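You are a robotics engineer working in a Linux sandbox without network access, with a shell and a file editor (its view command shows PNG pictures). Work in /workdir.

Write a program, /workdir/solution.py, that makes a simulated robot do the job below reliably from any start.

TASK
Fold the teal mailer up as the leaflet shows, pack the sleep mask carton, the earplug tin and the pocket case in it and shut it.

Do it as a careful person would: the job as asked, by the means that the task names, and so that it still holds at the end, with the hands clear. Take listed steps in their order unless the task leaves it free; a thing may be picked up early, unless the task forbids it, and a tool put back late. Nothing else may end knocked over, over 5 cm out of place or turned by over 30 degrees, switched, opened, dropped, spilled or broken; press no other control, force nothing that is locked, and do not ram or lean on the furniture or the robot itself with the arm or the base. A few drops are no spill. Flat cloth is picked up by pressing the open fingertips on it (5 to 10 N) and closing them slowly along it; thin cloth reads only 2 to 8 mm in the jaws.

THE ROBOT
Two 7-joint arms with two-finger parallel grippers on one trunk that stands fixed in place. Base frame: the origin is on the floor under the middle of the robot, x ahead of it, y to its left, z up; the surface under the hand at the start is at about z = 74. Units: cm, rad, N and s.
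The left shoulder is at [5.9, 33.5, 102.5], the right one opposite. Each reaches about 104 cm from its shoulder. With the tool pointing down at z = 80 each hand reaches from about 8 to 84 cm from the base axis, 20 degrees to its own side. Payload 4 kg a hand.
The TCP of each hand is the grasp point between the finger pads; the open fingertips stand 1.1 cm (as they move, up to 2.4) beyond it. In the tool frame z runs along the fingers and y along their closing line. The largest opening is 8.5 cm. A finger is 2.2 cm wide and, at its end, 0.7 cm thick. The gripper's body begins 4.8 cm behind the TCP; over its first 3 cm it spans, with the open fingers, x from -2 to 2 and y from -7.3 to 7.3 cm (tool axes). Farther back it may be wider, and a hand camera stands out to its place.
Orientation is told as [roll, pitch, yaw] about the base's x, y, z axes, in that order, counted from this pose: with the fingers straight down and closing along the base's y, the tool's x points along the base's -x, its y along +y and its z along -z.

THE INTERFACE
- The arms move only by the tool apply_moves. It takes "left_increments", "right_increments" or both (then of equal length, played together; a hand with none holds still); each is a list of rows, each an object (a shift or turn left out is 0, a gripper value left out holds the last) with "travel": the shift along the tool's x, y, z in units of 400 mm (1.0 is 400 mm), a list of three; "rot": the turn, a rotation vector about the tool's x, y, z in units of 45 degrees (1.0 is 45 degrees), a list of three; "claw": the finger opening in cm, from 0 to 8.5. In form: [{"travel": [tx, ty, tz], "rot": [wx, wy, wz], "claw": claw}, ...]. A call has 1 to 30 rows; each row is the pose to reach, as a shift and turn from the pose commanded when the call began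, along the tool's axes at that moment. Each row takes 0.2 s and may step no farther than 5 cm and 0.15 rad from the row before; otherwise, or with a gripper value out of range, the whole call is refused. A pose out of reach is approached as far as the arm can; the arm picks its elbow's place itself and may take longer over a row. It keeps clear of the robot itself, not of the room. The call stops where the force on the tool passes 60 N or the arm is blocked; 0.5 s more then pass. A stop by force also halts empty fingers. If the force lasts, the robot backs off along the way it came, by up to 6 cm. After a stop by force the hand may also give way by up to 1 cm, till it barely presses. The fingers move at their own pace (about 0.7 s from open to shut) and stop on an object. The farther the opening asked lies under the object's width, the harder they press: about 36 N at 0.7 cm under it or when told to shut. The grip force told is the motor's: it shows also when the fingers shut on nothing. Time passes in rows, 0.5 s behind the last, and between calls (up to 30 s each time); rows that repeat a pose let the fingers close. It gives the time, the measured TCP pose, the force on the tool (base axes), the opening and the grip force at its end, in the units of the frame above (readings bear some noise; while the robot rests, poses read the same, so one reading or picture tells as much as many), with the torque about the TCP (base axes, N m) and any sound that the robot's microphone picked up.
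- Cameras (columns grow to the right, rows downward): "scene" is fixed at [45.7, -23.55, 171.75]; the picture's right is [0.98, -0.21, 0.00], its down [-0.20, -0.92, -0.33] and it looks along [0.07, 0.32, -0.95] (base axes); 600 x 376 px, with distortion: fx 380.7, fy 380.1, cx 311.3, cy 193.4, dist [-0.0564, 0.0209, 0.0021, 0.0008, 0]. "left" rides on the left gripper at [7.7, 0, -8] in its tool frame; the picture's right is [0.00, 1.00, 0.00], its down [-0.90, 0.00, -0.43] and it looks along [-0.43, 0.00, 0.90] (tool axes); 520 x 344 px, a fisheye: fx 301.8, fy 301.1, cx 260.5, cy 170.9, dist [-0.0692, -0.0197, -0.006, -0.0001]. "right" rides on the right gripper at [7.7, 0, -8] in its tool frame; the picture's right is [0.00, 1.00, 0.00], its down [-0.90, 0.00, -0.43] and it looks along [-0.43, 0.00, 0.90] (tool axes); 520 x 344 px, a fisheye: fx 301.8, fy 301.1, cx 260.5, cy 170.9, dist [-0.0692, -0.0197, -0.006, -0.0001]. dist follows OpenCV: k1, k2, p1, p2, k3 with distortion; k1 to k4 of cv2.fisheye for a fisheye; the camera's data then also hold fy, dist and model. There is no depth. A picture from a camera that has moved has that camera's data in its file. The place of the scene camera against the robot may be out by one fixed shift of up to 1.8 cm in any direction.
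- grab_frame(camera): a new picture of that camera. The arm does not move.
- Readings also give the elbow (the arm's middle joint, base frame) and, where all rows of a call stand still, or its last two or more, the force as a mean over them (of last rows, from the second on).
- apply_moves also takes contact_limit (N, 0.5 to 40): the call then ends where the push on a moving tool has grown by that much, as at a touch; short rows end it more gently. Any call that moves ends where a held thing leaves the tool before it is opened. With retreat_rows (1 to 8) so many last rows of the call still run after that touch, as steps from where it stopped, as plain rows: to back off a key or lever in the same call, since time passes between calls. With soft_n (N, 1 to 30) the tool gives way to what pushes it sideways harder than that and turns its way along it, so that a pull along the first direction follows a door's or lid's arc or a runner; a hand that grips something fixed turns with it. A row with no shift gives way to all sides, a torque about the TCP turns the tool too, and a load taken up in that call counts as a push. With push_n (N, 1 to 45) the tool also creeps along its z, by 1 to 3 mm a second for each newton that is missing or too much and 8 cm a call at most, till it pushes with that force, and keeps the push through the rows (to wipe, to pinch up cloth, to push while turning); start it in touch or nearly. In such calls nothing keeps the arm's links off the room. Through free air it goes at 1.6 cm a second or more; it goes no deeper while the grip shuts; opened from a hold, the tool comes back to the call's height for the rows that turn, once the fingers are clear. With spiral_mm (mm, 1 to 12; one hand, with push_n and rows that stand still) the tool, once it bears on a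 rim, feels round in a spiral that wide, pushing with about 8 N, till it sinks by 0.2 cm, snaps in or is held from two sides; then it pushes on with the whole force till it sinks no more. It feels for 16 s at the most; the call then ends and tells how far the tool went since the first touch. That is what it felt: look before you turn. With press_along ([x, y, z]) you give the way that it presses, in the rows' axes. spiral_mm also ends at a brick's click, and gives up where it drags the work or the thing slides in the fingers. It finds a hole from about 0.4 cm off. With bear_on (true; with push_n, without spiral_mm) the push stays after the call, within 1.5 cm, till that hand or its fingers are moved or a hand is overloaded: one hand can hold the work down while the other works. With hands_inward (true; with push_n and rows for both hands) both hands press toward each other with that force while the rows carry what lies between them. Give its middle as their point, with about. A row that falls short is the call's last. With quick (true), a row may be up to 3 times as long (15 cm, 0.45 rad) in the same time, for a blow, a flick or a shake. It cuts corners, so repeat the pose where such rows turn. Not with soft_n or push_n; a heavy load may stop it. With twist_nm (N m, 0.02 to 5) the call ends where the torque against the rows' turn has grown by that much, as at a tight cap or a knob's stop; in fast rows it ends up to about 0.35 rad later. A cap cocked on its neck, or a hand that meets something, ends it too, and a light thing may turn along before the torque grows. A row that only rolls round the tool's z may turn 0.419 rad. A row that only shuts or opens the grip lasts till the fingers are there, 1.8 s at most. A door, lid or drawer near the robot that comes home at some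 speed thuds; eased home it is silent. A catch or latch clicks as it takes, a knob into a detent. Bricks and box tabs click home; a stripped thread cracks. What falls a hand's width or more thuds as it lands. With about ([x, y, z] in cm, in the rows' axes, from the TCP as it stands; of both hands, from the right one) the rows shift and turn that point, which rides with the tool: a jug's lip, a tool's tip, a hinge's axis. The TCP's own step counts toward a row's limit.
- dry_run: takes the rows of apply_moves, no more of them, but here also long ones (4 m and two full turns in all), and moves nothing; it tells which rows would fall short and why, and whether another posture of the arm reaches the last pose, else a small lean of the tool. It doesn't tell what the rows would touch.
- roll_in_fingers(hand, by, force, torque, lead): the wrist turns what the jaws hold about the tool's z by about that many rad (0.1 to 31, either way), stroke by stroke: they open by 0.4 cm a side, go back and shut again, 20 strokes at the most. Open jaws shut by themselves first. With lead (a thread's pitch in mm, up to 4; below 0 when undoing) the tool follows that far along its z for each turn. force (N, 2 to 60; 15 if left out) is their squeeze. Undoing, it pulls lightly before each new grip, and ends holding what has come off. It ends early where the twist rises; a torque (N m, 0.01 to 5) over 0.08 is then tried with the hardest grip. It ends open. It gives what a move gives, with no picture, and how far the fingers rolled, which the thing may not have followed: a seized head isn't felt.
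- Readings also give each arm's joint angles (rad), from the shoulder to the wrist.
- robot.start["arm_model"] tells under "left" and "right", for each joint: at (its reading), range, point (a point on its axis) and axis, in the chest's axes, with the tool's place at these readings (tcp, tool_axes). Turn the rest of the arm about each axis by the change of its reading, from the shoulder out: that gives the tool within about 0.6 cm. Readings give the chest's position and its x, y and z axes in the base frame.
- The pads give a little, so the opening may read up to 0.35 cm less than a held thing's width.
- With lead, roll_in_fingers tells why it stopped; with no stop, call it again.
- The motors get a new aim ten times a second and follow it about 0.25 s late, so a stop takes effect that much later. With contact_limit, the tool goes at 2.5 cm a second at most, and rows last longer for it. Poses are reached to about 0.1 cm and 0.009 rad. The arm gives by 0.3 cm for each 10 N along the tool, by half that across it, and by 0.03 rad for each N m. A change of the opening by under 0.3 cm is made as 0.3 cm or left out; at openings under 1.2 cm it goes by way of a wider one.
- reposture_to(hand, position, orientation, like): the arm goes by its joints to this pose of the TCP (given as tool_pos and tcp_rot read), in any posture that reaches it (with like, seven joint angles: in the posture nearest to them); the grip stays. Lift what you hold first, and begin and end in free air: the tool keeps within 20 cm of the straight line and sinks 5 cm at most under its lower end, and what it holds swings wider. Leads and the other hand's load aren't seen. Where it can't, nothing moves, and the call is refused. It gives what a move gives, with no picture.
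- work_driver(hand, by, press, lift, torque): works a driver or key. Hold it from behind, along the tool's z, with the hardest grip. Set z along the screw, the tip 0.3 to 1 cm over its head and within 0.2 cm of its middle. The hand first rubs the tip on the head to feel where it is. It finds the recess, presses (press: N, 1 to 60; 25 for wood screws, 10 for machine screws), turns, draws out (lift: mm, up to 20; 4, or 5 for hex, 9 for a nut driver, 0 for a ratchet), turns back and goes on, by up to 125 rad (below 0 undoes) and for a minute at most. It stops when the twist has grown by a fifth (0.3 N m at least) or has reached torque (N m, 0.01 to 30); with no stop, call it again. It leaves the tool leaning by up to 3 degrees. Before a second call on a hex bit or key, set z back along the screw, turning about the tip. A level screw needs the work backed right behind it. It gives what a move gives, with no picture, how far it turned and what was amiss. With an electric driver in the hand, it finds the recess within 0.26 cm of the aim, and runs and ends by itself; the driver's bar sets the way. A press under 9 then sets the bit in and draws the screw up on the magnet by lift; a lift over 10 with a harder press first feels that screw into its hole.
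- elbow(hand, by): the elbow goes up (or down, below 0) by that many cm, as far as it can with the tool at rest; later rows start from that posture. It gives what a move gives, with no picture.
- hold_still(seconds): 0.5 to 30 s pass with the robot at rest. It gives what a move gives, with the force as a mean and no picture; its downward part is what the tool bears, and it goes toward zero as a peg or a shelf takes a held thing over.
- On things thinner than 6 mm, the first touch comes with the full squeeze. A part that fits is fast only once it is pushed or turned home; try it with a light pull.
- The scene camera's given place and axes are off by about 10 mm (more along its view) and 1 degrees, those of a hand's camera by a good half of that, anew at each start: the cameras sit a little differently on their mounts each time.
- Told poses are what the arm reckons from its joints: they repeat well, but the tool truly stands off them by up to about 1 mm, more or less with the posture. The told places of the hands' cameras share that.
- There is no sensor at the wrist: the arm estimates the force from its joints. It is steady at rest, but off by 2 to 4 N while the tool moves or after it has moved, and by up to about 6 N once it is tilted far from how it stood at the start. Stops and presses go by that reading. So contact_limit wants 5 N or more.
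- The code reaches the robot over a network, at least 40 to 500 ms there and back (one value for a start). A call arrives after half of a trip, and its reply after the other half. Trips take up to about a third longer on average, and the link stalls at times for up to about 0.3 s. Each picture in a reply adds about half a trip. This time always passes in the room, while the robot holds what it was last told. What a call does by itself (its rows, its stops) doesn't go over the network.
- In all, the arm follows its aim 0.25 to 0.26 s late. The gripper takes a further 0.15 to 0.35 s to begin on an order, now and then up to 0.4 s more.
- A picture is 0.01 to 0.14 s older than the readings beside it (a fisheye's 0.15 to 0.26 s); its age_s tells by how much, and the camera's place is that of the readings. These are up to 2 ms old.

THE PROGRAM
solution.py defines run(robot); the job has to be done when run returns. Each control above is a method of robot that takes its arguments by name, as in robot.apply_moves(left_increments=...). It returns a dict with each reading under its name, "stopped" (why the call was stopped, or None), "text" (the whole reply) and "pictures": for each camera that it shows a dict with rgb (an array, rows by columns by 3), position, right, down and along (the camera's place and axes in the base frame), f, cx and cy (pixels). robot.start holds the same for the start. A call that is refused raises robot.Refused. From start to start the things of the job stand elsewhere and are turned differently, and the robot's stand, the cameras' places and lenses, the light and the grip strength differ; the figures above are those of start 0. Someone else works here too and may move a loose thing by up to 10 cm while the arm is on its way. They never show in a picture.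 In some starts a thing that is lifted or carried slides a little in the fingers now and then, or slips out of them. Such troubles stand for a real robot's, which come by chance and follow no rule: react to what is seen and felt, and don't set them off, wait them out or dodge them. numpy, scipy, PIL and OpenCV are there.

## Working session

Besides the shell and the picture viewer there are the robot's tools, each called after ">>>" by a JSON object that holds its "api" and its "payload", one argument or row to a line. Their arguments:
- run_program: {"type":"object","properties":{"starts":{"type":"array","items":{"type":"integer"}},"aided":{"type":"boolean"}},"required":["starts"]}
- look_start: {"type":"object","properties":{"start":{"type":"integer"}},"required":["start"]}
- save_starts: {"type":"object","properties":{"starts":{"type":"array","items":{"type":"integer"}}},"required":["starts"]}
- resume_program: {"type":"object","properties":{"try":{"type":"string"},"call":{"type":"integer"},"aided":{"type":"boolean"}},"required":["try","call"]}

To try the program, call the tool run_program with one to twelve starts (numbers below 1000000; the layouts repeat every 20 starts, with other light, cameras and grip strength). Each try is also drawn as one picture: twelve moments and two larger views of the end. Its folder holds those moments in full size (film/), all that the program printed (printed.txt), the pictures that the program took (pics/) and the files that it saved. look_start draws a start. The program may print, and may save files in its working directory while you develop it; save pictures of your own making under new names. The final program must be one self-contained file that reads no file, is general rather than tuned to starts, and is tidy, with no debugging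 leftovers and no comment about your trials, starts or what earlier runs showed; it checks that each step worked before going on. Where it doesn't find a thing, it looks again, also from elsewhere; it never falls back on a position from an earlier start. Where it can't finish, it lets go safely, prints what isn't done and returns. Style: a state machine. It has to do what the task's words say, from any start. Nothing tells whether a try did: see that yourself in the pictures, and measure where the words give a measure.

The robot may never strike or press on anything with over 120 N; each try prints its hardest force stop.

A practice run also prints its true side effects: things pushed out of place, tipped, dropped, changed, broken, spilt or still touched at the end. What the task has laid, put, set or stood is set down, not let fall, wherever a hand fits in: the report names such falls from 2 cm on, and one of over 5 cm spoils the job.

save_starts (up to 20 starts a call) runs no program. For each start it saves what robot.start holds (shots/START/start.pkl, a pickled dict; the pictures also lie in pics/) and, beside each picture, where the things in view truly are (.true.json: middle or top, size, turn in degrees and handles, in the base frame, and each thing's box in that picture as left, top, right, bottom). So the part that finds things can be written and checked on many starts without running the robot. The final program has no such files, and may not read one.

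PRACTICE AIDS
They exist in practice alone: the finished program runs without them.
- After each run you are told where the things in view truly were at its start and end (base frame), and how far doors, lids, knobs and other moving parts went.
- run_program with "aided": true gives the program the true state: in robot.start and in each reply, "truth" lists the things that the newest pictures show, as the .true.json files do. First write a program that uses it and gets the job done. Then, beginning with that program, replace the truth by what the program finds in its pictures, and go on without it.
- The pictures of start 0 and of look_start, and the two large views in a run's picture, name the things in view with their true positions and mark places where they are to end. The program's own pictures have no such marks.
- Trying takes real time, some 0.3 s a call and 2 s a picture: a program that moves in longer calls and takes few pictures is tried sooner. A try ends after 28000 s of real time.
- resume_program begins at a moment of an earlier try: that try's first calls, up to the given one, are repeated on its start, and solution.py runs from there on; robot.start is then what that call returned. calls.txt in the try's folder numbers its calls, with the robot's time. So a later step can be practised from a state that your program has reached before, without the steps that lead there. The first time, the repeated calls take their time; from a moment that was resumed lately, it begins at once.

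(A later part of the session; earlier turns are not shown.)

>>> {"api": "run_program", "payload": {
  "starts": [0,2,4,5,8,10,15,18],
  "aided": true
}}

```text
start 0: the program ran to its end; ended at 524 s after 260 calls; force stops 0; side effects: order box front is still touched; order box left front ear is still touched; order box left back ear is still touched; picture: runs/077_start0/film.png
truly, at the start (base frame, cm): teal mailer middle [48.2, 17.0, 74.1], turned -74.0 degrees; sleep mask carton middle [53.4, -15.0, 75.3], turned 28.0 degrees; teal mailer inside top [48.6, 17.1, 74.3], turned -74.0 degrees; earplug tin middle [56.7, -21.7, 75.3], turned 16.0 degrees; pocket case middle [60.1, -27.8, 75.3], turned 32.0 degrees; teal mailer back wall middle [56.7, 19.4, 74.1], turned to -0.0 degrees (shut 90.0, open 0.0); teal mailer left outer wall middle [45.0, 28.6, 74.1], turned to -0.0 degrees (shut 90.0, open 0.0); teal mailer left back ear middle [53.6, 29.9, 74.1], turned to 0.0 degrees (shut 90.0, open 0.0); teal mailer front wall middle [39.7, 14.7, 74.1], turned to 0.0 degrees (shut 90.0, open 0.0); teal mailer left wall top middle [44.0, 32.0, 74.1], turned to 0.0 degrees (shut 90.0, open 0.0); teal mailer left front ear middle [36.9, 25.3, 74.1], turned to -0.0 degrees (shut 90.0, open 0.0); teal mailer lid middle [65.0, 21.7, 74.1], turned to -0.0 degrees (shut 90.0, open 0.0); teal mailer right back ear middle [59.5, 8.8, 74.1], turned to 0.0 degrees (shut 90.0, open 0.0); teal mailer right outer wall middle [51.4, 5.5, 74.1], turned to -0.0 degrees (shut 90.0, open 0.0); teal mailer left lid wing middle [62.3, 31.4, 74.1], turned to 0.0 degrees (shut 90.0, open 0.0); teal mailer left inner wall middle [43.1, 35.3, 74.1], turned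 to 0.0 degrees (shut 90.0, open 0.0)
truly, at the end (base frame, cm): teal mailer middle [47.0, 10.1, 74.3], turned -90.0 degrees; sleep mask carton middle [53.4, -15.0, 75.3], turned 28.0 degrees; teal mailer inside top [47.4, 10.1, 74.4], turned -90.0 degrees; earplug tin middle [56.7, -21.7, 75.3], turned 16.0 degrees; pocket case middle [60.1, -27.8, 75.3], turned 32.0 degrees; teal mailer left front ear middle [43.9, 18.6, 77.2], turned to 88.9 degrees (shut 90.0, open 0.0); teal mailer left back ear middle [50.1, 18.6, 77.4], turned to 88.8 degrees (shut 90.0, open 0.0); teal mailer left outer wall middle [47.0, 22.0, 74.6], turned to 5.4 degrees (shut 90.0, open 0.0); teal mailer front wall middle [41.4, 10.0, 77.3], turned to 90.8 degrees (shut 90.0, open 0.0); teal mailer right front ear middle [43.9, 1.5, 77.2], turned to 89.5 degrees (shut 90.0, open 0.0); teal mailer left wall top middle [47.0, 25.5, 75.1], turned to 20.2 degrees (shut 90.0, open 0.0); teal mailer right inner wall middle [47.0, 1.9, 77.4], turned to 86.5 degrees (shut 90.0, open 0.0); teal mailer right wall top middle [46.9, 1.5, 80.5], turned to 92.8 degrees (shut 90.0, open 0.0); teal mailer right outer wall middle [47.0, 1.2, 77.4], turned to 89.6 degrees (shut 90.0, open 0.0); teal mailer left inner wall middle [47.0, 28.5, 76.6], turned to 0.6 degrees (shut 90.0, open 0.0); teal mailer right back ear middle [50.1, 1.5, 77.3], turned to 89.5 degrees (shut 90.0, open 0.0)
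truly, parts that move: teal mailer back wall turns from 90 (shut) to 0 (open) degrees: -0 at the start, -0 to 148.1 on the way, 90.1 at the end; teal mailer left outer wall turns from 90 (shut) to 0 (open) degrees: -0 at the start, -0 to 16.7 on the way, 5.4 at the end; teal mailer left back ear turns from 90 (shut) to 0 (open) degrees: 0 at the start, -22.3 to 156.5 on the way, 88.8 at the end; teal mailer front wall turns from 90 (shut) to 0 (open) degrees: 0 at the start, 0 to 155.8 on the way, 90.8 at the end; teal mailer left wall top turns from 90 (shut) to 0 (open) degrees: 0 at the start, -0.4 to 20.2 on the way, 20.2 at the end; teal mailer left front ear turns from 90 (shut) to 0 (open) degrees: -0 at the start, -61.5 to 151.3 on the way, 88.9 at the end; teal mailer lid turns from 90 (shut) to 0 (open) degrees: -0 at the start, -1.1 to 2.7 on the way, -0.9 at the end; teal mailer right back ear turns from 90 (shut) to 0 (open) degrees: 0 at the start, -22.3 to 150.2 on the way, 89.5 at the end

start 2: the program ran to its end; ended at 765 s after 415 calls; force stops 0; side effects: none; picture: runs/077_start2/film.png
truly, at the start (base frame, cm): teal mailer middle [36.8, 25.8, 74.1], turned -103.0 degrees; sleep mask carton middle [59.2, -20.6, 75.3], turned -166.0 degrees; teal mailer inside top [37.2, 25.7, 74.3], turned -103.0 degrees; earplug tin middle [57.6, -13.2, 75.3], turned -178.0 degrees; pocket case middle [55.7, -6.5, 75.3], turned -162.0 degrees; teal mailer lid middle [53.8, 21.8, 74.1], turned to -0.0 degrees (shut 90.0, open 0.0); teal mailer left lid wing middle [56.1, 31.5, 74.1], turned to 0.0 degrees (shut 90.0, open 0.0); teal mailer back wall middle [45.4, 23.8, 74.1], turned to -0.0 degrees (shut 90.0, open 0.0);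 teal mailer tuck flap middle [61.8, 19.9, 74.1], turned to -0.0 degrees (shut 90.0, open 0.0); teal mailer left back ear middle [47.7, 34.5, 74.1], turned to 0.0 degrees (shut 90.0, open 0.0); teal mailer right lid wing middle [51.5, 12.0, 74.1], turned to 0.0 degrees (shut 90.0, open 0.0); teal mailer right back ear middle [42.7, 13.1, 74.1], turned to 0.0 degrees (shut 90.0, open 0.0); teal mailer left outer wall middle [39.5, 37.5, 74.1], turned to -0.0 degrees (shut 90.0, open 0.0); teal mailer left wall top middle [40.3, 40.8, 74.1], turned to 0.0 degrees (shut 90.0, open 0.0); teal mailer right outer wall middle [34.0, 14.1, 74.1], turned to -0.0 degrees (shut 90.0, open 0.0); teal mailer left inner wall middle [41.1, 44.2, 74.1], turned to 0.0 degrees (shut 90.0, open 0.0)
truly, at the end (base frame, cm): teal mailer left wall top middle [45.6, 18.4, 80.4], turned to 93.1 degrees (shut 90.0, open 0.0); order tray middle [57.7, -13.7, 74.5], turned -168.0 degrees; teal mailer left outer wall middle [45.6, 18.8, 77.3], turned to 89.6 degrees (shut 90.0, open 0.0); teal mailer left lid wing middle [45.7, 17.6, 77.9], turned to 89.0 degrees (shut 90.0, open 0.0); teal mailer left inner wall middle [45.6, 18.0, 77.3], turned to 86.2 degrees (shut 90.0, open 0.0); teal mailer right wall top middle [45.8, 1.4, 80.4], turned to 92.4 degrees (shut 90.0, open 0.0)
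truly, parts that move: teal mailer lid turns from 90 (shut) to 0 (open) degrees: -0 at the start, -0.1 to 91.5 on the way, 91.5 at the end; teal mailer left lid wing turns from 90 (shut) to 0 (open) degrees: 0 at the start, 0 to 170.4 on the way, 89 at the end; teal mailer back wall turns from 90 (shut) to 0 (open) degrees: -0 at the start, -0.1 to 149.1 on the way, 90.9 at the end; teal mailer tuck flap turns from 90 (shut) to 0 (open) degrees: -0 at the start, -0 to 104.8 on the way, 88.1 at the end; teal mailer left back ear turns from 90 (shut) to 0 (open) degrees: 0 at the start, -24.3 to 154.9 on the way, 89.5 at the end; teal mailer right lid wing turns from 90 (shut) to 0 (open) degrees: 0 at the start, 0 to 164.9 on the way, 89 at the end; teal mailer right back ear turns from 90 (shut) to 0 (open) degrees: 0 at the start, -24.4 to 151.4 on the way, 89.5 at the end; teal mailer left outer wall turns from 90 (shut) to 0 (open) degrees: -0 at the start, -0 to 90.4 on the way, 89.6 at the end

start 4: the program ran to its end; ended at 760 s after 398 calls; force stops 0; side effects: none; picture: runs/077_start4/film.png
truly, at the start (base frame, cm): teal mailer middle [36.3, 22.9, 74.1], turned -107.0 degrees; sleep mask carton middle [57.2, -28.3, 75.3], turned -152.0 degrees; teal mailer inside top [36.7, 22.8, 74.3], turned -107.0 degrees; earplug tin middle [53.9, -21.6, 75.3], turned -164.0 degrees; pocket case middle [50.5, -15.4, 75.3], turned -148.0 degrees; teal mailer lid middle [53.0, 17.8, 74.1], turned to -0.0 degrees (shut 90.0, open 0.0); order tray middle [54.2, -22.0, 74.5], turned -154.0 degrees; teal mailer back wall middle [44.8, 20.3, 74.1], turned to -0.0 degrees (shut 90.0, open 0.0); teal mailer right lid wing middle [50.2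, 8.2, 74.1], turned to 0.0 degrees (shut 90.0, open 0.0); teal mailer tuck flap middle [60.9, 15.4, 74.1], turned to -0.0 degrees (shut 90.0, open 0.0); teal mailer left lid wing middle [56.0, 27.4, 74.1], turned to 0.0 degrees (shut 90.0, open 0.0); teal mailer right back ear middle [41.4, 9.8, 74.1], turned to 0.0 degrees (shut 90.0, open 0.0); teal mailer left back ear middle [47.8, 30.9, 74.1], turned to 0.0 degrees (shut 90.0, open 0.0); teal mailer right outer wall middle [32.9, 11.4, 74.1], turned to -0.0 degrees (shut 90.0, open 0.0); teal mailer left outer wall middle [39.8, 34.4, 74.1], turned to -0.0 degrees (shut 90.0, open 0.0); teal mailer right wall top middle [31.8, 8.1, 74.1], turned to 0.0 degrees (shut 90.0, open 0.0)
truly, at the end (base frame, cm): order tray middle [54.2, -22.0, 74.5], turned -154.0 degrees; teal mailer left wall top middle [45.3, 18.4, 80.4], turned to 94.3 degrees (shut 90.0, open 0.0); teal mailer left outer wall middle [45.3, 18.7, 77.3], turned to 89.6 degrees (shut 90.0, open 0.0); teal mailer left lid wing middle [45.4, 17.6, 77.9], turned to 88.3 degrees (shut 90.0, open 0.0); teal mailer left inner wall middle [45.3, 18.0, 77.3], turned to 85.7 degrees (shut 90.0, open 0.0); teal mailer right wall top middle [45.4, 1.3, 80.4], turned to 93.1 degrees (shut 90.0, open 0.0)
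truly, parts that move: teal mailer lid turns from 90 (shut) to 0 (open) degrees: -0 at the start, -1.2 to 91.5 on the way, 91.5 at the end; teal mailer back wall turns from 90 (shut) to 0 (open) degrees: -0 at the start, -0.2 to 149.8 on the way, 90.8 at the end; teal mailer right lid wing turns from 90 (shut) to 0 (open) degrees: 0 at the start, -2.6 to 167.6 on the way, 89 at the end; teal mailer tuck flap turns from 90 (shut) to 0 (open) degrees: -0 at the start, -0.2 to 106.5 on the way, 88.1 at the end; teal mailer left lid wing turns from 90 (shut) to 0 (open) degrees: 0 at the start, 0 to 167.5 on the way, 88.3 at the end; teal mailer right back ear turns from 90 (shut) to 0 (open) degrees: 0 at the start, -26.5 to 154.9 on the way, 89.5 at the end; teal mailer left back ear turns from 90 (shut) to 0 (open) degrees: 0 at the start, -26.4 to 156.3 on the way, 90 at the end; teal mailer right outer wall turns from 90 (shut) to 0 (open) degrees: -0 at the start, -0.1 to 90.4 on the way, 89.6 at the end

start 5: the program ran to its end; ended at 840 s after 411 calls; force stops 0; side effects: none; picture: runs/077_start5/film.png
truly, at the start (base frame, cm): teal mailer middle [47.4, 19.4, 74.1], turned -17.0 degrees; sleep mask carton middle [60.4, -19.3, 75.3], turned -20.0 degrees; teal mailer inside top [47.5, 19.8, 74.3], turned -17.0 degrees; earplug tin middle [57.5, -26.3, 75.3], turned -32.0 degrees; pocket case middle [55.3, -32.9, 75.3], turned -16.0 degrees; order tray middle [57.7, -25.8, 74.5], turned -22.0 degrees; teal mailer right outer wall middle [58.9, 15.9, 74.1], turned to -0.0 degrees (shut 90.0, open 0.0); teal mailer right front ear middle [55.4, 7.9, 74.1], turned to -0.0 degrees (shut 90.0, open 0.0); teal mailer front wall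 middle [44.8, 11.0, 74.1], turned to 0.0 degrees (shut 90.0, open 0.0); teal mailer right wall top middle [62.2, 14.9, 74.1], turned to 0.0 degrees (shut 90.0, open 0.0); teal mailer right back ear middle [60.4, 24.5, 74.1], turned to 0.0 degrees (shut 90.0, open 0.0); teal mailer back wall middle [50.0, 27.8, 74.1], turned to -0.0 degrees (shut 90.0, open 0.0); teal mailer right inner wall middle [65.5, 13.9, 74.1], turned to 0.0 degrees (shut 90.0, open 0.0); teal mailer left outer wall middle [35.9, 22.9, 74.1], turned to -0.0 degrees (shut 90.0, open 0.0); teal mailer left front ear middle [34.3, 14.3, 74.1], turned to -0.0 degrees (shut 90.0, open 0.0); teal mailer left back ear middle [39.4, 30.9, 74.1], turned to 0.0 degrees (shut 90.0, open 0.0)
truly, at the end (base frame, cm): order tray middle [57.8, -25.8, 74.5], turned -22.0 degrees; teal mailer left wall top middle [44.8, 18.5, 80.4], turned to 93.4 degrees (shut 90.0, open 0.0); teal mailer left outer wall middle [44.8, 18.8, 77.3], turned to 89.6 degrees (shut 90.0, open 0.0); teal mailer left lid wing middle [44.9, 17.7, 77.9], turned to 89.0 degrees (shut 90.0, open 0.0); teal mailer left inner wall middle [44.8, 18.1, 77.3], turned to 85.9 degrees (shut 90.0, open 0.0)
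truly, parts that move: teal mailer right outer wall turns from 90 (shut) to 0 (open) degrees: -0 at the start, -0.1 to 90.4 on the way, 89.6 at the end; teal mailer right front ear turns from 90 (shut) to 0 (open) degrees: -0 at the start, -63.2 to 166.5 on the way, 89.5 at the end; teal mailer front wall turns from 90 (shut) to 0 (open) degrees: 0 at the start, -0.2 to 156.3 on the way, 89.3 at the end; teal mailer right wall top turns from 90 (shut) to 0 (open) degrees: 0 at the start, -0.1 to 99.2 on the way, 92.7 at the end; teal mailer right back ear turns from 90 (shut) to 0 (open) degrees: 0 at the start, -26.2 to 151.1 on the way, 89.5 at the end; teal mailer back wall turns from 90 (shut) to 0 (open) degrees: -0 at the start, -0 to 149.6 on the way, 90.9 at the end; teal mailer right inner wall turns from 90 (shut) to 0 (open) degrees: 0 at the start, -0.1 to 109.6 on the way, 86.7 at the end; teal mailer left outer wall turns from 90 (shut) to 0 (open) degrees: -0 at the start, -0 to 90.4 on the way, 89.6 at the end

start 8: the program ran to its end; ended at 495 s after 267 calls; force stops 0; side effects: order box is still touched; order box front is still touched; order box left front ear is still touched; order box left back ear is still touched; order box left side is still touched; picture: runs/077_start8/film.png
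truly, at the start (base frame, cm): teal mailer middle [37.2, 19.8, 74.1], turned -117.0 degrees; sleep mask carton middle [41.5, -17.2, 75.3], turned 111.0 degrees; teal mailer inside top [37.6, 19.6, 74.3], turned -117.0 degrees; earplug tin middle [48.6, -14.8, 75.3], turned 99.0 degrees; pocket case middle [55.1, -12.1, 75.3], turned 115.0 degrees; order tray middle [48.1, -14.9, 74.5], turned 109.0 degrees; teal mailer left back ear middle [49.9, 25.8, 74.1], turned to 0.0 degrees (shut 90.0, open 0.0); teal mailer left outer wall middle [42.6, 30.6, 74.1], turned to -0.0 degrees (shut 90.0, open 0.0); teal mailer left wall top middle [44.1, 33.7, 74.1], turned to 0.0 degrees (shut 90.0, open 0.0); teal mailer left inner wall middle [45.7, 36.7, 74.1], turned to 0.0 degrees (shut 90.0, open 0.0); teal mailer back wall middle [45.1, 15.9, 74.1], turned to -0.0 degrees (shut 90.0, open 0.0); teal mailer left lid wing middle [57.3, 21.0, 74.1], turned to 0.0 degrees (shut 90.0, open 0.0); teal mailer left front ear middle [34.4, 33.5, 74.1], turned to -0.0 degrees (shut 90.0, open 0.0); teal mailer lid middle [52.8, 12.0, 74.1], turned to -0.0 degrees (shut 90.0, open 0.0); teal mailer front wall middle [29.4, 23.7, 74.1], turned to 0.0 degrees (shut 90.0, open 0.0); teal mailer right lid wing middle [48.4, 3.0, 74.1], turned to 0.0 degrees (shut 90.0, open 0.0)
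truly, at the end (base frame, cm): teal mailer middle [44.9, 10.1, 74.5], turned -90.0 degrees; teal mailer inside top [45.3, 10.1, 74.6], turned -90.0 degrees; earplug tin middle [48.2, -14.1, 75.3], turned 110.0 degrees; pocket case middle [55.1, -12.0, 75.3], turned 114.0 degrees; teal mailer left front ear middle [41.7, 18.4, 77.6], turned to 91.5 degrees (shut 90.0, open 0.0); teal mailer left back ear middle [48.1, 18.5, 77.6], turned to 91.5 degrees (shut 90.0, open 0.0); teal mailer left outer wall middle [44.9, 22.1, 74.8], turned to 3.7 degrees (shut 90.0, open 0.0); teal mailer front wall middle [39.2, 10.0, 77.6], turned to 89.9 degrees (shut 90.0, open 0.0); teal mailer right front ear middle [41.8, 1.5, 77.4], turned to 89.5 degrees (shut 90.0, open 0.0); teal mailer right inner wall middle [44.9, 1.9, 77.6], turned to 86.6 degrees (shut 90.0, open 0.0); teal mailer left wall top middle [44.9, 25.5, 75.2], turned to 18.4 degrees (shut 90.0, open 0.0); teal mailer right wall top middle [44.9, 1.5, 80.7], turned to 92.8 degrees (shut 90.0, open 0.0); teal mailer right outer wall middle [44.9, 1.2, 77.5], turned to 89.6 degrees (shut 90.0, open 0.0); teal mailer right back ear middle [48.1, 1.5, 77.5], turned to 89.5 degrees (shut 90.0, open 0.0); teal mailer back wall middle [50.6, 10.0, 77.7], turned to 88.9 degrees (shut 90.0, open 0.0); teal mailer left inner wall middle [44.9, 28.7, 76.4], turned to -1.5 degrees (shut 90.0, open 0.0)
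truly, parts that move: teal mailer left back ear turns from 90 (shut) to 0 (open) degrees: 0 at the start, -23.5 to 156.4 on the way, 91.5 at the end; teal mailer left outer wall turns from 90 (shut) to 0 (open) degrees: -0 at the start, -0 to 16.4 on the way, 3.7 at the end; teal mailer left wall top turns from 90 (shut) to 0 (open) degrees: 0 at the start, -0.5 to 18.5 on the way, 18.4 at the end; teal mailer left inner wall turns from 90 (shut) to 0 (open) degrees: 0 at the start, -1.6 to 8.2 on the way, -1.5 at the end; teal mailer back wall turns from 90 (shut) to 0 (open) degrees: -0 at the start, -0.1 to 148.8 on the way, 88.9 at the end; teal mailer left lid wing turns from 90 (shut) to 0 (open) degrees: 0 at the start, 0 to 1.4 on the way, 1.2 at the end; teal mailer left front ear turns from 90 (shut) to 0 (open) degrees: -0 at the start, -58.8 to 151.7 on the way, 91.5 at the end; teal mailer lid turns from 90 (shut) to 0 (open) degrees: -0 at the start, -1.1 to 3 on the way, -0.8 at the end

start 10: the program ran to its end; ended at 111 s after 68 calls; force stops 0; side effects: order box is still touched; picture: runs/077_start10/film.png
truly, at the start (base frame, cm): teal mailer middle [51.6, 23.6, 74.1], turned -55.0 degrees; sleep mask carton middle [54.3, -8.8, 75.3], turned -114.0 degrees; teal mailer inside top [52.0, 23.8, 74.3], turned -55.0 degrees; earplug tin middle [47.6, -5.6, 75.3], turned -126.0 degrees; pocket case middle [41.1, -2.9, 75.3], turned -110.0 degrees; teal mailer back wall middle [58.9, 28.7, 74.1], turned to -0.0 degrees (shut 90.0, open 0.0); teal mailer left back ear middle [52.4, 37.6, 74.1], turned to 0.0 degrees (shut 90.0, open 0.0); teal mailer left outer wall middle [44.8, 33.4, 74.1], turned to -0.0 degrees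 (shut 90.0, open 0.0); teal mailer lid middle [65.9, 33.6, 74.1], turned to -0.0 degrees (shut 90.0, open 0.0); teal mailer left lid wing middle [60.2, 41.8, 74.1], turned to 0.0 degrees (shut 90.0, open 0.0); teal mailer right back ear middle [65.0, 19.6, 74.1], turned to 0.0 degrees (shut 90.0, open 0.0); teal mailer left wall top middle [42.8, 36.3, 74.1], turned to 0.0 degrees (shut 90.0, open 0.0); teal mailer front wall middle [44.5, 18.6, 74.1], turned to 0.0 degrees (shut 90.0, open 0.0); teal mailer right outer wall middle [58.5, 13.8, 74.1], turned to -0.0 degrees (shut 90.0, open 0.0); teal mailer right lid wing middle [71.7, 25.4, 74.1], turned to 0.0 degrees (shut 90.0, open 0.0); teal mailer left front ear middle [38.2, 27.6, 74.1], turned to -0.0 degrees (shut 90.0, open 0.0)
truly, at the end (base frame, cm): teal mailer middle [47.6, 27.4, 74.1], turned -89.0 degrees; sleep mask carton middle [54.3, -8.8, 75.3], turned -114.0 degrees; teal mailer inside top [48.0, 27.4, 74.3], turned -89.0 degrees; earplug tin middle [47.6, -5.6, 75.3], turned -126.0 degrees; pocket case middle [41.1, -2.9, 75.3], turned -110.0 degrees; teal mailer back wall middle [56.4, 27.6, 74.1], turned to 0.0 degrees (shut 90.0, open 0.0); teal mailer left back ear middle [56.0, 38.5, 74.1], turned to 0.0 degrees (shut 90.0, open 0.0); teal mailer left outer wall middle [47.3, 39.4, 74.1], turned to 0.0 degrees (shut 90.0, open 0.0); teal mailer front wall middle [38.8, 27.2, 74.2], turned to -0.0 degrees (shut 90.0, open 0.0); teal mailer left wall top middle [47.2, 42.8, 74.2], turned to 0.0 degrees (shut 90.0, open 0.0); teal mailer lid middle [65.0, 27.8, 74.2], turned to 0.0 degrees (shut 90.0, open 0.0); teal mailer right back ear middle [56.5, 16.6, 74.2], turned to 0.1 degrees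 (shut 90.0, open 0.0); teal mailer left lid wing middle [64.8, 37.8, 74.2], turned to 0.1 degrees (shut 90.0, open 0.0); teal mailer right front ear middle [39.2, 16.2, 74.2], turned to 0.0 degrees (shut 90.0, open 0.0); teal mailer left front ear middle [38.7, 38.2, 74.2], turned to 0.1 degrees (shut 90.0, open 0.0); teal mailer right outer wall middle [47.8, 15.4, 74.2], turned to 0.0 degrees (shut 90.0, open 0.0)
truly, parts that move: teal mailer back wall turns from 90 (shut) to 0 (open) degrees: -0 at the start, -0 to 0.1 on the way, 0 at the end; teal mailer left back ear turns from 90 (shut) to 0 (open) degrees: 0 at the start, 0 to 0 on the way, 0 at the end; teal mailer left outer wall turns from 90 (shut) to 0 (open) degrees: -0 at the start, -0 to -0 on the way, 0 at the end; teal mailer lid turns from 90 (shut) to 0 (open) degrees: -0 at the start, -0 to -0 on the way, 0 at the end; teal mailer left lid wing turns from 90 (shut) to 0 (open) degrees: 0 at the start, 0 to 0.1 on the way, 0.1 at the end; teal mailer right back ear turns from 90 (shut) to 0 (open) degrees: 0 at the start, 0 to 0.1 on the way, 0.1 at the end; teal mailer left wall top turns from 90 (shut) to 0 (open) degrees: 0 at the start, 0 to 0 on the way, 0 at the end; teal mailer front wall turns from 90 (shut) to 0 (open) degrees: 0 at the start, -0.3 to 0 on the way, -0 at the end

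start 15: the program ran to its end; ended at 840 s after 413 calls; force stops 0; side effects: none; picture: runs/077_start15/film.png
truly, at the start (base frame, cm): teal mailer middle [38.7, 20.5, 74.1], turned -118.0 degrees; sleep mask carton middle [65.1, -4.2, 75.3], turned -62.0 degrees; teal mailer inside top [39.1, 20.3, 74.3], turned -118.0 degrees; earplug tin middle [58.4, -7.5, 75.3], turned -74.0 degrees; pocket case middle [52.3, -10.9, 75.3], turned -58.0 degrees; teal mailer left back ear middle [51.5, 26.2, 74.1], turned to 0.0 degrees (shut 90.0, open 0.0); teal mailer left outer wall middle [44.3, 31.1, 74.1], turned to -0.0 degrees (shut 90.0, open 0.0); order tray middle [58.8, -7.3, 74.5], turned -64.0 degrees; teal mailer left wall top middle [45.9, 34.2, 74.1], turned to 0.0 degrees (shut 90.0, open 0.0); teal mailer back wall middle [46.5, 16.4, 74.1], turned to -0.0 degrees (shut 90.0, open 0.0); teal mailer right lid wing middle [49.6, 3.5, 74.1], turned to 0.0 degrees (shut 90.0, open 0.0); teal mailer left inner wall middle [47.5, 37.3, 74.1], turned to 0.0 degrees (shut 90.0, open 0.0); teal mailer left lid wing middle [58.9, 21.3, 74.1], turned to 0.0 degrees (shut 90.0, open 0.0); teal mailer left front ear middle [36.2, 34.3, 74.1], turned to -0.0 degrees (shut 90.0, open 0.0); teal mailer right back ear middle [41.3, 6.7, 74.1], turned to 0.0 degrees (shut 90.0, open 0.0); teal mailer lid middle [54.2, 12.4, 74.1], turned to -0.0 degrees (shut 90.0, open 0.0)
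truly, at the end (base frame, cm): teal mailer left wall top middle [45.3, 18.7, 80.4], turned to 93.3 degrees (shut 90.0, open 0.0); teal mailer left outer wall middle [45.3, 19.0, 77.3], turned to 89.6 degrees (shut 90.0, open 0.0); teal mailer left lid wing middle [45.4, 17.9, 77.9], turned to 89.0 degrees (shut 90.0, open 0.0); teal mailer left inner wall middle [45.3, 18.3, 77.3], turned to 86.1 degrees (shut 90.0, open 0.0); order tray middle [58.9, -7.2, 74.5], turned -64.0 degrees
truly, parts that move: teal mailer left back ear turns from 90 (shut) to 0 (open) degrees: 0 at the start, -25.4 to 155.9 on the way, 89.5 at the end; teal mailer left outer wall turns from 90 (shut) to 0 (open) degrees: -0 at the start, -0 to 90.4 on the way, 89.6 at the end; teal mailer left wall top turns from 90 (shut) to 0 (open) degrees: 0 at the start, -0.5 to 99.4 on the way, 93.3 at the end; teal mailer back wall turns from 90 (shut) to 0 (open) degrees: -0 at the start, -0.1 to 149.3 on the way, 90.9 at the end; teal mailer right lid wing turns from 90 (shut) to 0 (open) degrees: 0 at the start, -2.9 to 167.2 on the way, 89 at the end; teal mailer left inner wall turns from 90 (shut) to 0 (open) degrees: 0 at the start, 0 to 108.4 on the way, 86.1 at the end; teal mailer left lid wing turns from 90 (shut) to 0 (open) degrees: 0 at the start, 0 to 169.3 on the way, 89 at the end; teal mailer left front ear turns from 90 (shut) to 0 (open) degrees: -0 at the start, -68 to 155.6 on the way, 89.5 at the end

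start 18: the program ran to its end; ended at 743 s after 388 calls; force stops 0; side effects: none; picture: runs/077_start18/film.png
truly, at the start (base frame, cm): teal mailer middle [36.7, 18.7, 74.1], turned -115.0 degrees; sleep mask carton middle [45.7, -18.6, 75.3], turned 102.0 degrees; teal mailer inside top [37.1, 18.6, 74.3], turned -115.0 degrees; earplug tin middle [53.1, -17.3, 75.3], turned 90.0 degrees; pocket case middle [59.9, -15.6, 75.3], turned 106.0 degrees; teal mailer left back ear middle [49.3, 24.9, 74.1], turned to 0.0 degrees (shut 90.0, open 0.0); teal mailer left lid wing middle [56.8, 20.3, 74.1], turned to 0.0 degrees (shut 90.0, open 0.0); teal mailer back wall middle [44.7, 14.9, 74.1], turned to -0.0 degrees (shut 90.0, open 0.0); teal mailer left outer wall middle [41.9, 29.6, 74.1], turned to -0.0 degrees (shut 90.0, open 0.0); teal mailer lid middle [52.5, 11.2, 74.1], turned to -0.0 degrees (shut 90.0, open 0.0); teal mailer left wall top middle [43.4, 32.7, 74.1], turned to 0.0 degrees (shut 90.0, open 0.0); teal mailer left inner wall middle [44.8, 35.8, 74.1], turned to 0.0 degrees (shut 90.0, open 0.0); teal mailer tuck flap middle [59.9, 7.7, 74.1], turned to -0.0 degrees (shut 90.0, open 0.0); teal mailer left front ear middle [33.6, 32.4, 74.1], turned to -0.0 degrees (shut 90.0, open 0.0); teal mailer right back ear middle [39.8, 5.1, 74.1], turned to 0.0 degrees (shut 90.0, open 0.0); teal mailer right lid wing middle [48.2, 2.2, 74.1], turned to 0.0 degrees (shut 90.0, open 0.0)
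truly, at the end (base frame, cm): order tray middle [52.6, -17.4, 74.5], turned 100.0 degrees; teal mailer left wall top middle [45.0, 18.4, 80.4], turned to 93.2 degrees (shut 90.0, open 0.0); teal mailer left outer wall middle [45.0, 18.8, 77.3], turned to 89.6 degrees (shut 90.0, open 0.0); teal mailer left lid wing middle [45.1, 17.7, 77.9], turned to 89.0 degrees (shut 90.0, open 0.0); teal mailer left inner wall middle [45.0, 18.1, 77.3], turned to 86.2 degrees (shut 90.0, open 0.0); teal mailer right wall top middle [45.1, 1.4, 80.4], turned to 93.1 degrees (shut 90.0, open 0.0)
truly, parts that move: teal mailer left back ear turns from 90 (shut) to 0 (open) degrees: 0 at the start, -24.4 to 153.6 on the way, 89.5 at the end; teal mailer left lid wing turns from 90 (shut) to 0 (open) degrees: 0 at the start, 0 to 171.4 on the way, 89 at the end; teal mailer back wall turns from 90 (shut) to 0 (open) degrees: -0 at the start, -0.1 to 149 on the way, 90.8 at the end; teal mailer left outer wall turns from 90 (shut) to 0 (open) degrees: -0 at the start, -0 to 90.4 on the way, 89.6 at the end; teal mailer lid turns from 90 (shut) to 0 (open) degrees: -0 at the start, -1.2 to 91.5 on the way, 91.5 at the end; teal mailer left wall top turns from 90 (shut) to 0 (open) degrees: 0 at the start, -0.4 to 99.4 on the way, 93.2 at the end; teal mailer left inner wall turns from 90 (shut) to 0 (open) degrees: 0 at the start, 0 to 109.2 on the way, 86.2 at the end; teal mailer tuck flap turns from 90 (shut) to 0 (open) degrees: -0 at the start, -0.2 to 105.1 on the way, 88.1 at the end
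```

```bash
cd /workdir; cat runs/077_start4/log.txt | cut -c1-230; for s in 0 8 10; do echo == $s; tail -5 runs/077_start$s/log.txt | cut -c1-330; done
```

```text
0 == survey t=0
24 == find_tray t=44
  32 locate carton(57.2,-28.4) e[ 0.  -0.1 -0.4 -0.2] tin(53.9,-21.6) e[-0.   0.   7.1 -0.1] case(50.4,-15.4) e[-0.1  0.  -0.3 -0.1] [70. 79. 83.]
  39 locate carton(57.1,-28.3) e[-0.1 -0.  -0.8 -0.1] tin(53.8,-21.5) e[-0.1  0.1 -0.6 -0. ] case(50.4,-15.4) e[-0.1  0.   0.3 -0.1] [79. 78. 85.]
40 == square_up t=72
  43 look [ 36.2  22.9 -16.8] err [-0.1 -0.   0.2] sup 0.93 
  51 look [36.7 17.1 -6.5] err [-0.1  0.1  0.5] sup 0.93 
  59 look [37.3 14.3  0.1] err [-0.1  0.1  0.1] sup 0.92 
60 == raise_front_wall t=108
  64 look [37.3 14.1  0.2] err [-0.1 -0.1  0.2] sup 0.77 
  77 look [36.7 14.2  0.7] err [-0.2  0.1 -0.3] sup 0.97 rfe -27/-32 lfe -28/-32 FR 90/92
78 == raise_back_wall t=170
  98 look [36.2 14.3 -0.7] err [-0.1  0.1  0.3] sup 0.87 rbe 0/10 BA 48/47 FR 84/85
   ! 105 ['stopped in row 4 (left hand): the held thing left the tool; the commanded pose is now the measured one']
  110 look [35.8 14.3 -2.1] err [-0.1  0.  -0.1] sup 0.87 LI 0/0 rbe -14/-13 lbe -14/-13
111 == fold_left_ears t=261
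  118 look [45.1 13.9 -0.1] err [ 0.   0.  -0.1] sup 0.88 BA 72/73
  125 look [45.1 14.   0. ] err [-0.   0.1  0. ] sup 0.90 lfe 78/79 BA 65/66 lbe 81/80
  130 look [45. 14. -0.] err [-0.1  0.1 -0. ] sup 0.91 
131 == fold_right_ears t=304
  139 look [44.9 14.1 -0.3] err [-0.2  0.1 -0.3] sup 0.75 BA 66/66
  146 look [45.  14.  -0.1] err [-0.1  0.  -0.1] sup 0.77 rfe 78/81 BA 65/65 rbe 83/79
147 == roll_right_side t=349
  155 half |l[-5.7  3.3  3.2] F[0. 0. 1.] o0.28 |r[ 0.2 -7.5  6.2] F[-0. -0.  4.] o5.13 [45.2, 14.0, 74.1] 0 t 0 rs60 ri36 ro90 rfe90 rbe99 lo5 
  162 pinched |l[4.3 8.6 4.1] F[0. 1. 1.] o0.28 |r[ 0.2 -7.5  6.1] F[ 0. -0.  2.] o5.08 [45.2, 14.0, 74.1] 0 t 0 lbe90 ri39 
  167 upright |l[2.7 8.8 3.2] F[-2.  2.  3.] o0.28 |r[ 0.2 -7.6  6.1] F[-1.  0.  1.] o5.04 [45.1, 14.1, 74.1] 0 t 0 rs64 ri36 rbe90 rw-1 
   ! 173 ['stopped in row 1 (right hand): the held thing left the tool; the commanded pose is now the measured one']
   ! 176 ['heard: click, click']
  179 o0.95 |l[2.7 8.6 3.2] F[-0.  1.  4.] o0.28 |r[-0.  -8.4  0.8] F[2. 3. 1.] o0.97 [45.1, 14.1, 74.1] 0 t 0 ri100 rs80 BA89 
  183 off |l[2.7 8.6 3.2] F[-0.  1.  4.] o0.28 |r[-0.1 -8.5  8.8] F[ 2.  1. -0.] o2.97 [45.1, 14.1, 74.2] 0 t 0  
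  187 pressed |l[2.7 8.6 3.2] F[1. 1. 3.] o0.28 |r[-0.  -8.   6.5] F[-5. -5. 28.] o0.00 [45.1, 14.1, 74.1] 0 t 0 rs94 ri86 
  193 look [44.8 14.1  0. ] err [-0.3  0.   0. ] sup 0.71 LI -2/-1 ro 90/90 ri 88/86
194 == roll_left_side t=422
  201 look [45.1 10.1 -0.1] err [-0.   0.1 -0.1] sup 0.67 
  209 half |l[-0.1  7.5  6.2] F[0. 1. 3.] o4.99 |r[-5.7 -2.5  3.2] F[-1. -1. -1.] o0.28 [45.1, 9.9, 74.2] 0 t 0 ls81 li11 lo90 lfe90 lbe90 
   ! 216 ['stopped in row 1 (left hand): the held thing left the tool; the commanded pose is now the measured one']
  221 o0.95 |l[0.  8.5 0.8] F[-0. -1.  3.] o0.97 |r[-5.7 -2.5  3.1] F[ 0.  2. -1.] o0.28 [45.1, 9.9, 74.2] 0 t 0 li108 ls72 
  225 o0.6 |l[-0.   8.5  0.8] F[-0. -1.  3.] o0.92 |r[-5.7 -2.5  3.1] F[ 0.  2. -1.] o0.28 [45.1, 9.9, 74.2] 0 t 0  
   ! 226 ['heard: click, click']
  229 down |l[0.1 8.5 0.6] F[-3.  1. 18.] o0.92 |r[-5.7 -2.5  3.1] F[ 1.  2. -1.] o0.28 [45.1, 9.9, 74.2] 0 t 0 li100 ls80 
  234 off |l[-0.   8.5  8.8] F[ 2. -0.  0.] o3.04 |r[-5.8 -2.5  3.1] F[-1.  1.  0.] o0.28 [45.1, 9.9, 74.2] 0 t 0  
  238 pressed |l[0.  8.1 6.4] F[-8.  3. 37.] o0.00 |r[-5.8 -2.5  3.1] F[ 0.  2. -1.] o0.28 [45.1, 9.9, 74.2] 0 t 0 ls94 li86 
  244 look [44.9 10.  -0.4] err [-0.2  0.1 -0.4] sup 0.83 LI -1/-1 lo 90/90 li 92/86
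245 == pack_carton t=500
  253 locate carton(57.2,-28.4) e[-0.  -0.1 -0.8 -0.2] tin(53.8,-21.5) e[-0.1  0.1  5.2 -0. ] case(50.5,-15.2) e[-0.  -0.  -1.2  0. ] [71. 71. 82.]
  259 held |r[ 11.9 -38.1   0.7] F[0. 0. 2.] o4.71 0.85
  261 picked |r[ 11.9 -38.1   0.7] F[0. 0. 2.] o4.71 [45.1, 9.9, 74.1] 0 t 0  carton[ 12.1 -38.1   1.3]t0 tin[  8.8 -31.5   1.3]t0 case[  5.4 -25.1   1.3]t0
  262 held |r[ 11.9 -38.1   3.2] F[-0. -0. -2.] o4.71 0.85
  264 held |r[-0.  -0.   8.7] F[-0. -1. -1.] o4.67 0.85
  266 over |r[-0.  -0.   8.7] F[-0. -1. -1.] o4.67 [45.1, 9.9, 74.1] 0 t 0  carton[-0.1  0.   8.9]t1 tin[  8.8 -31.5   1.3]t0 case[  5.4 -25.1   1.3]t0
   ! 267 ["stopped in row 19 (right hand): the force on the tool changed by as much as was asked; the commanded pose now lies on the row's line, as far along as the tool got"]
  269 down |r[ 0.4 -0.   1. ] F[ 0. -0.  1.] o4.67 [45.1, 9.9, 74.1] 0 t 0  carton[0.4 0.  1.2]t0 tin[  8.8 -31.5   1.3]t0 case[  5.4 -25.1   1.3]t0
  273 inside carton(45.8,9.9) e[ 0.4 -0.  -0.2  0. ] 0.79 carton[0.3 0.  1.2]t0 tin[  8.8 -31.5   1.3]t0 case[  5.4 -25.1   1.3]t0
274 == pack_tin t=548
  282 locate tin(53.8,-21.5) e[-0.1  0.1 -6.7 -0.1] case(50.4,-15.2) e[-0.1  0.  -1.  -0.1] [79. 84.]
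  288 held |r[  8.8 -31.6   0.8] F[-1.  1. -1.] o5.29 0.78
  290 picked |r[  8.8 -31.6   0.8] F[-1.  1. -1.] o5.29 [45.1, 9.9, 74.1] 0 t 0  carton[0.3 0.  1.2]t0 tin[  8.8 -31.6   1.3]t0 case[  5.4 -25.1   1.3]t0
  291 held |r[  8.8 -31.6   3.4] F[ 0.  0. -1.] o5.29 0.78
  292 held |r[2.5 0.  8.8] F[ 0. -0. -1.] o5.29 0.78
  294 over |r[2.5 0.  8.8] F[ 0. -0. -1.] o5.29 [45.1, 9.9, 74.1] 0 t 0  carton[0.3 0.  1.2]t0 tin[2.5 0.  9.3]t0 case[  5.4 -25.1   1.3]t0
  297 down |r[2.6 0.  2.5] F[-0.  0.  3.] o5.29 [45.1, 9.9, 74.1] 0 t 0  carton[0.4 0.  1.2]t0 tin[2.5 0.  3. ]t0 case[  5.4 -25.1   1.3]t0
  301 inside tin(47.9,9.9) e[ 0.3 -0.  -2.7 -0.1] 0.77 carton[0.4 0.  1.2]t0 tin[2.5 0.  3. ]t0 case[  5.4 -25.1   1.3]t0
302 == pack_case t=589
  310 locate case(50.4,-15.2) e[-0.1  0.   0.1 -0.1] [80.]
  316 held |r[  5.2 -25.1   0.9] F[ 0. -0.  2.] o3.47 0.77
  318 picked |r[  5.2 -25.1   0.9] F[ 0. -0.  2.] o3.47 [45.1, 9.9, 74.1] 0 t 0  carton[0.4 0.  1.2]t0 tin[2.5 0.  3. ]t0 case[  5.3 -25.2   1.3]t0
  319 held |r[  5.2 -25.1   3.4] F[1. 0. 0.] o3.47 0.77
  320 held |r[-2.3  0.   8.8] F[ 1.  0. -0.] o3.47 0.77
  322 over |r[-2.3  0.   8.8] F[ 1.  0. -0.] o3.47 [45.1, 9.9, 74.1] 0 t 0  carton[0.4 0.  1.2]t0 case[-2.2  0.   9.3]t0
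  325 down |r[-2.3  0.1  2.6] F[-0. -0.  4.] o3.47 [45.1, 9.9, 74.1] 0 t 0  carton[0.4 0.  1.2]t0 tin[2.5 0.  3. ]t0 case[-2.1  0.1  3. ]t0
  329 inside case(42.0,9.2) e[-0.9 -0.8 -0.6 -0.1] 0.31 carton[0.4 0.  1.2]t0 tin[2.5 0.  3. ]t0 case[-2.2  0.1  3. ]t0
330 == fold_wings t=631
  343 look [45.1 10.  -0.5] err [-0.2  0.1 -0.5] sup 0.80 lw 87/86 LI 2/1
  354 look [44.9  9.9 -0.1] err [-0.3  0.  -0.1] sup 0.74 rw 85/86 LI 1/0
355 == shut_lid t=683
  368 creased |l[3.8 8.2 6.8] F[-2. -1. 14.] o0.00 [45.3, 9.9, 74.1] 0 t 0 lw87 LI40 TU45 rw87 
  372 (58, 68) |l[3.8 8.2 6.8] F[-1. -1. 14.] o0.00 |r[-4.   3.8  9.9] F[-1.  0.  1.] o7.36 [45.3, 9.9, 74.1] 0 t 0 TU64 LI60 
  375 (58, 82) |l[3.8 8.2 6.8] F[-1. -1. 14.] o0.00 |r[-3.6  3.8  9.6] F[-2.  2.  1.] o6.81 [45.3, 9.9, 74.1] 0 t 0 TU77 
  378 (51, 95) |l[3.8 8.2 6.8] F[-1. -1. 14.] o0.00 |r[-2.8  3.8 10.5] F[-4.  1.  0.] o6.44 [45.3, 9.8, 74.1] 0 t 0 TU88 LI55 
  381 (45, 111) |l[3.8 8.2 6.8] F[-1. -1. 14.] o0.00 |r[-2.   3.7 11.1] F[-3.  0. -0.] o4.99 [45.4, 9.8, 74.2] 0 t 0 TU106 LI49 
  384 (60, 110) |l[3.9 8.2 6.8] F[-0. -1. 14.] o0.00 |r[-2.9  3.7  9.2] F[-3.  1.  1.] o4.71 [45.4, 9.8, 74.1] 0 t 0 LI61 
   ! 385 ['stopped in row 4 (right hand): the held thing left the tool; the commanded pose is now the measured one']
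  388 (70, 105) |l[3.9 8.2 6.8] F[ 3. -2. 15.] o0.00 |r[-3.3  3.6  8.3] F[-1.  1.  0.] o4.21 [45.4, 9.8, 74.1] 0 t 0 TU103 LI69 
  392 shut |l[3.8 8.2 6.8] F[ 3. -1. 16.] o0.00 |r[-5.   3.7  6.3] F[-1.  1.  4.] o6.12 [45.4, 9.8, 74.1] 0 t 0 TU88 LI92 BA91 
  397 look [45.1  9.9  0.4] err [-0.2  0.   0.4] sup 0.76 LI 85/92
398 end 759.7
== 0
  247 down |l[-0.   8.4  0.5] F[-7.  0. 17.] o0.31 |r[-5.7 -2.7  3. ] F[ 2.  2. -0.] o0.31 [47.0, 10.0, 74.1] -1 t 0  
  252 o0 |l[-0.1  8.5  0.6] F[-2.  0.  0.] o0.31 |r[-5.6 -2.6  3.1] F[1. 2. 1.] o0.31 [47.0, 10.0, 74.2] 0 t 1  
  256 down |l[-0.1  8.4  0.5] F[-6. -0. 17.] o0.31 |r[-5.7 -2.7  3. ] F[2. 3. 0.] o0.31 [47.0, 10.0, 74.1] -1 t 0  
  TROUBLE 257 the tabs do not click home ['           ~~~~~~~~~~~~~~~~~~~~^^', '    self.roll_side(LEFT)', '  File "solution.py", line 1117, in roll_side'] |l[-0.1  8.5  0.6] F[-2. -1. -0.] o0.31 |r[-5.7 -2.6  3.1] F[1. 2. 1.] o0.31
260 end 523.3
== 8
  254 down |l[-0.1  8.3  0.3] F[-2.  1. 10.] o0.32 |r[-5.7 -2.6  3.2] F[ 0. -0.  3.] o0.32 [44.9, 9.9, 74.2] 0 t 0  
  259 o0 |l[-0.1  8.4  0.7] F[-0.  3. -6.] o0.32 |r[-5.7 -2.5  3.4] F[-0. -1.  7.] o0.29 [44.9, 10.0, 74.5] 0 t 1  
  263 down |l[-0.   8.3  0.3] F[-3.  2. 10.] o0.32 |r[-5.7 -2.6  3.2] F[0. 0. 1.] o0.32 [44.9, 9.9, 74.2] 0 t 0  
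  TROUBLE 264 the tabs do not click home ['           ~~~~~~~~~~~~~~~~~~~~^^', '    self.roll_side(LEFT)', '  File "solution.py", line 1117, in roll_side'] |l[-0.1  8.4  0.7] F[ 1.  1. -6.] o0.32 |r[-5.7 -2.5  3.4] F[-1. -1.  5.] o0.29
267 end 494.7
== 10
60 == raise_front_wall t=101
  64 look [47.6 27.4  1.4] err [ 0.  -0.   0.4] sup 0.73 
   ! 65 ['right hand out of reach, approached as far as the arm can: row 5 (row 5: the arm would meet the other arm; short by 1.1 cm and 0.052 rad)']
  TROUBLE 65 out of reach ['    ~~~~~~~~~^^^^^^^^^^^^^^^^^^^^^^^^^^^^^^^^^^^^^^^^^^^^^^^^^^^^^^^^^^^^^^^^^^^^^^^^^^^^^^^^^^', '    return self.play({side: keys}, **options)', '  File "solution.py", line 203, in play'] |l[3.2 2.1 0.8] F[ 9. -1. 26.] o0.00 |r[-13.5  -0.7   8. ] F[-1.  0. -1.] o8.48
68 end 110.3
```

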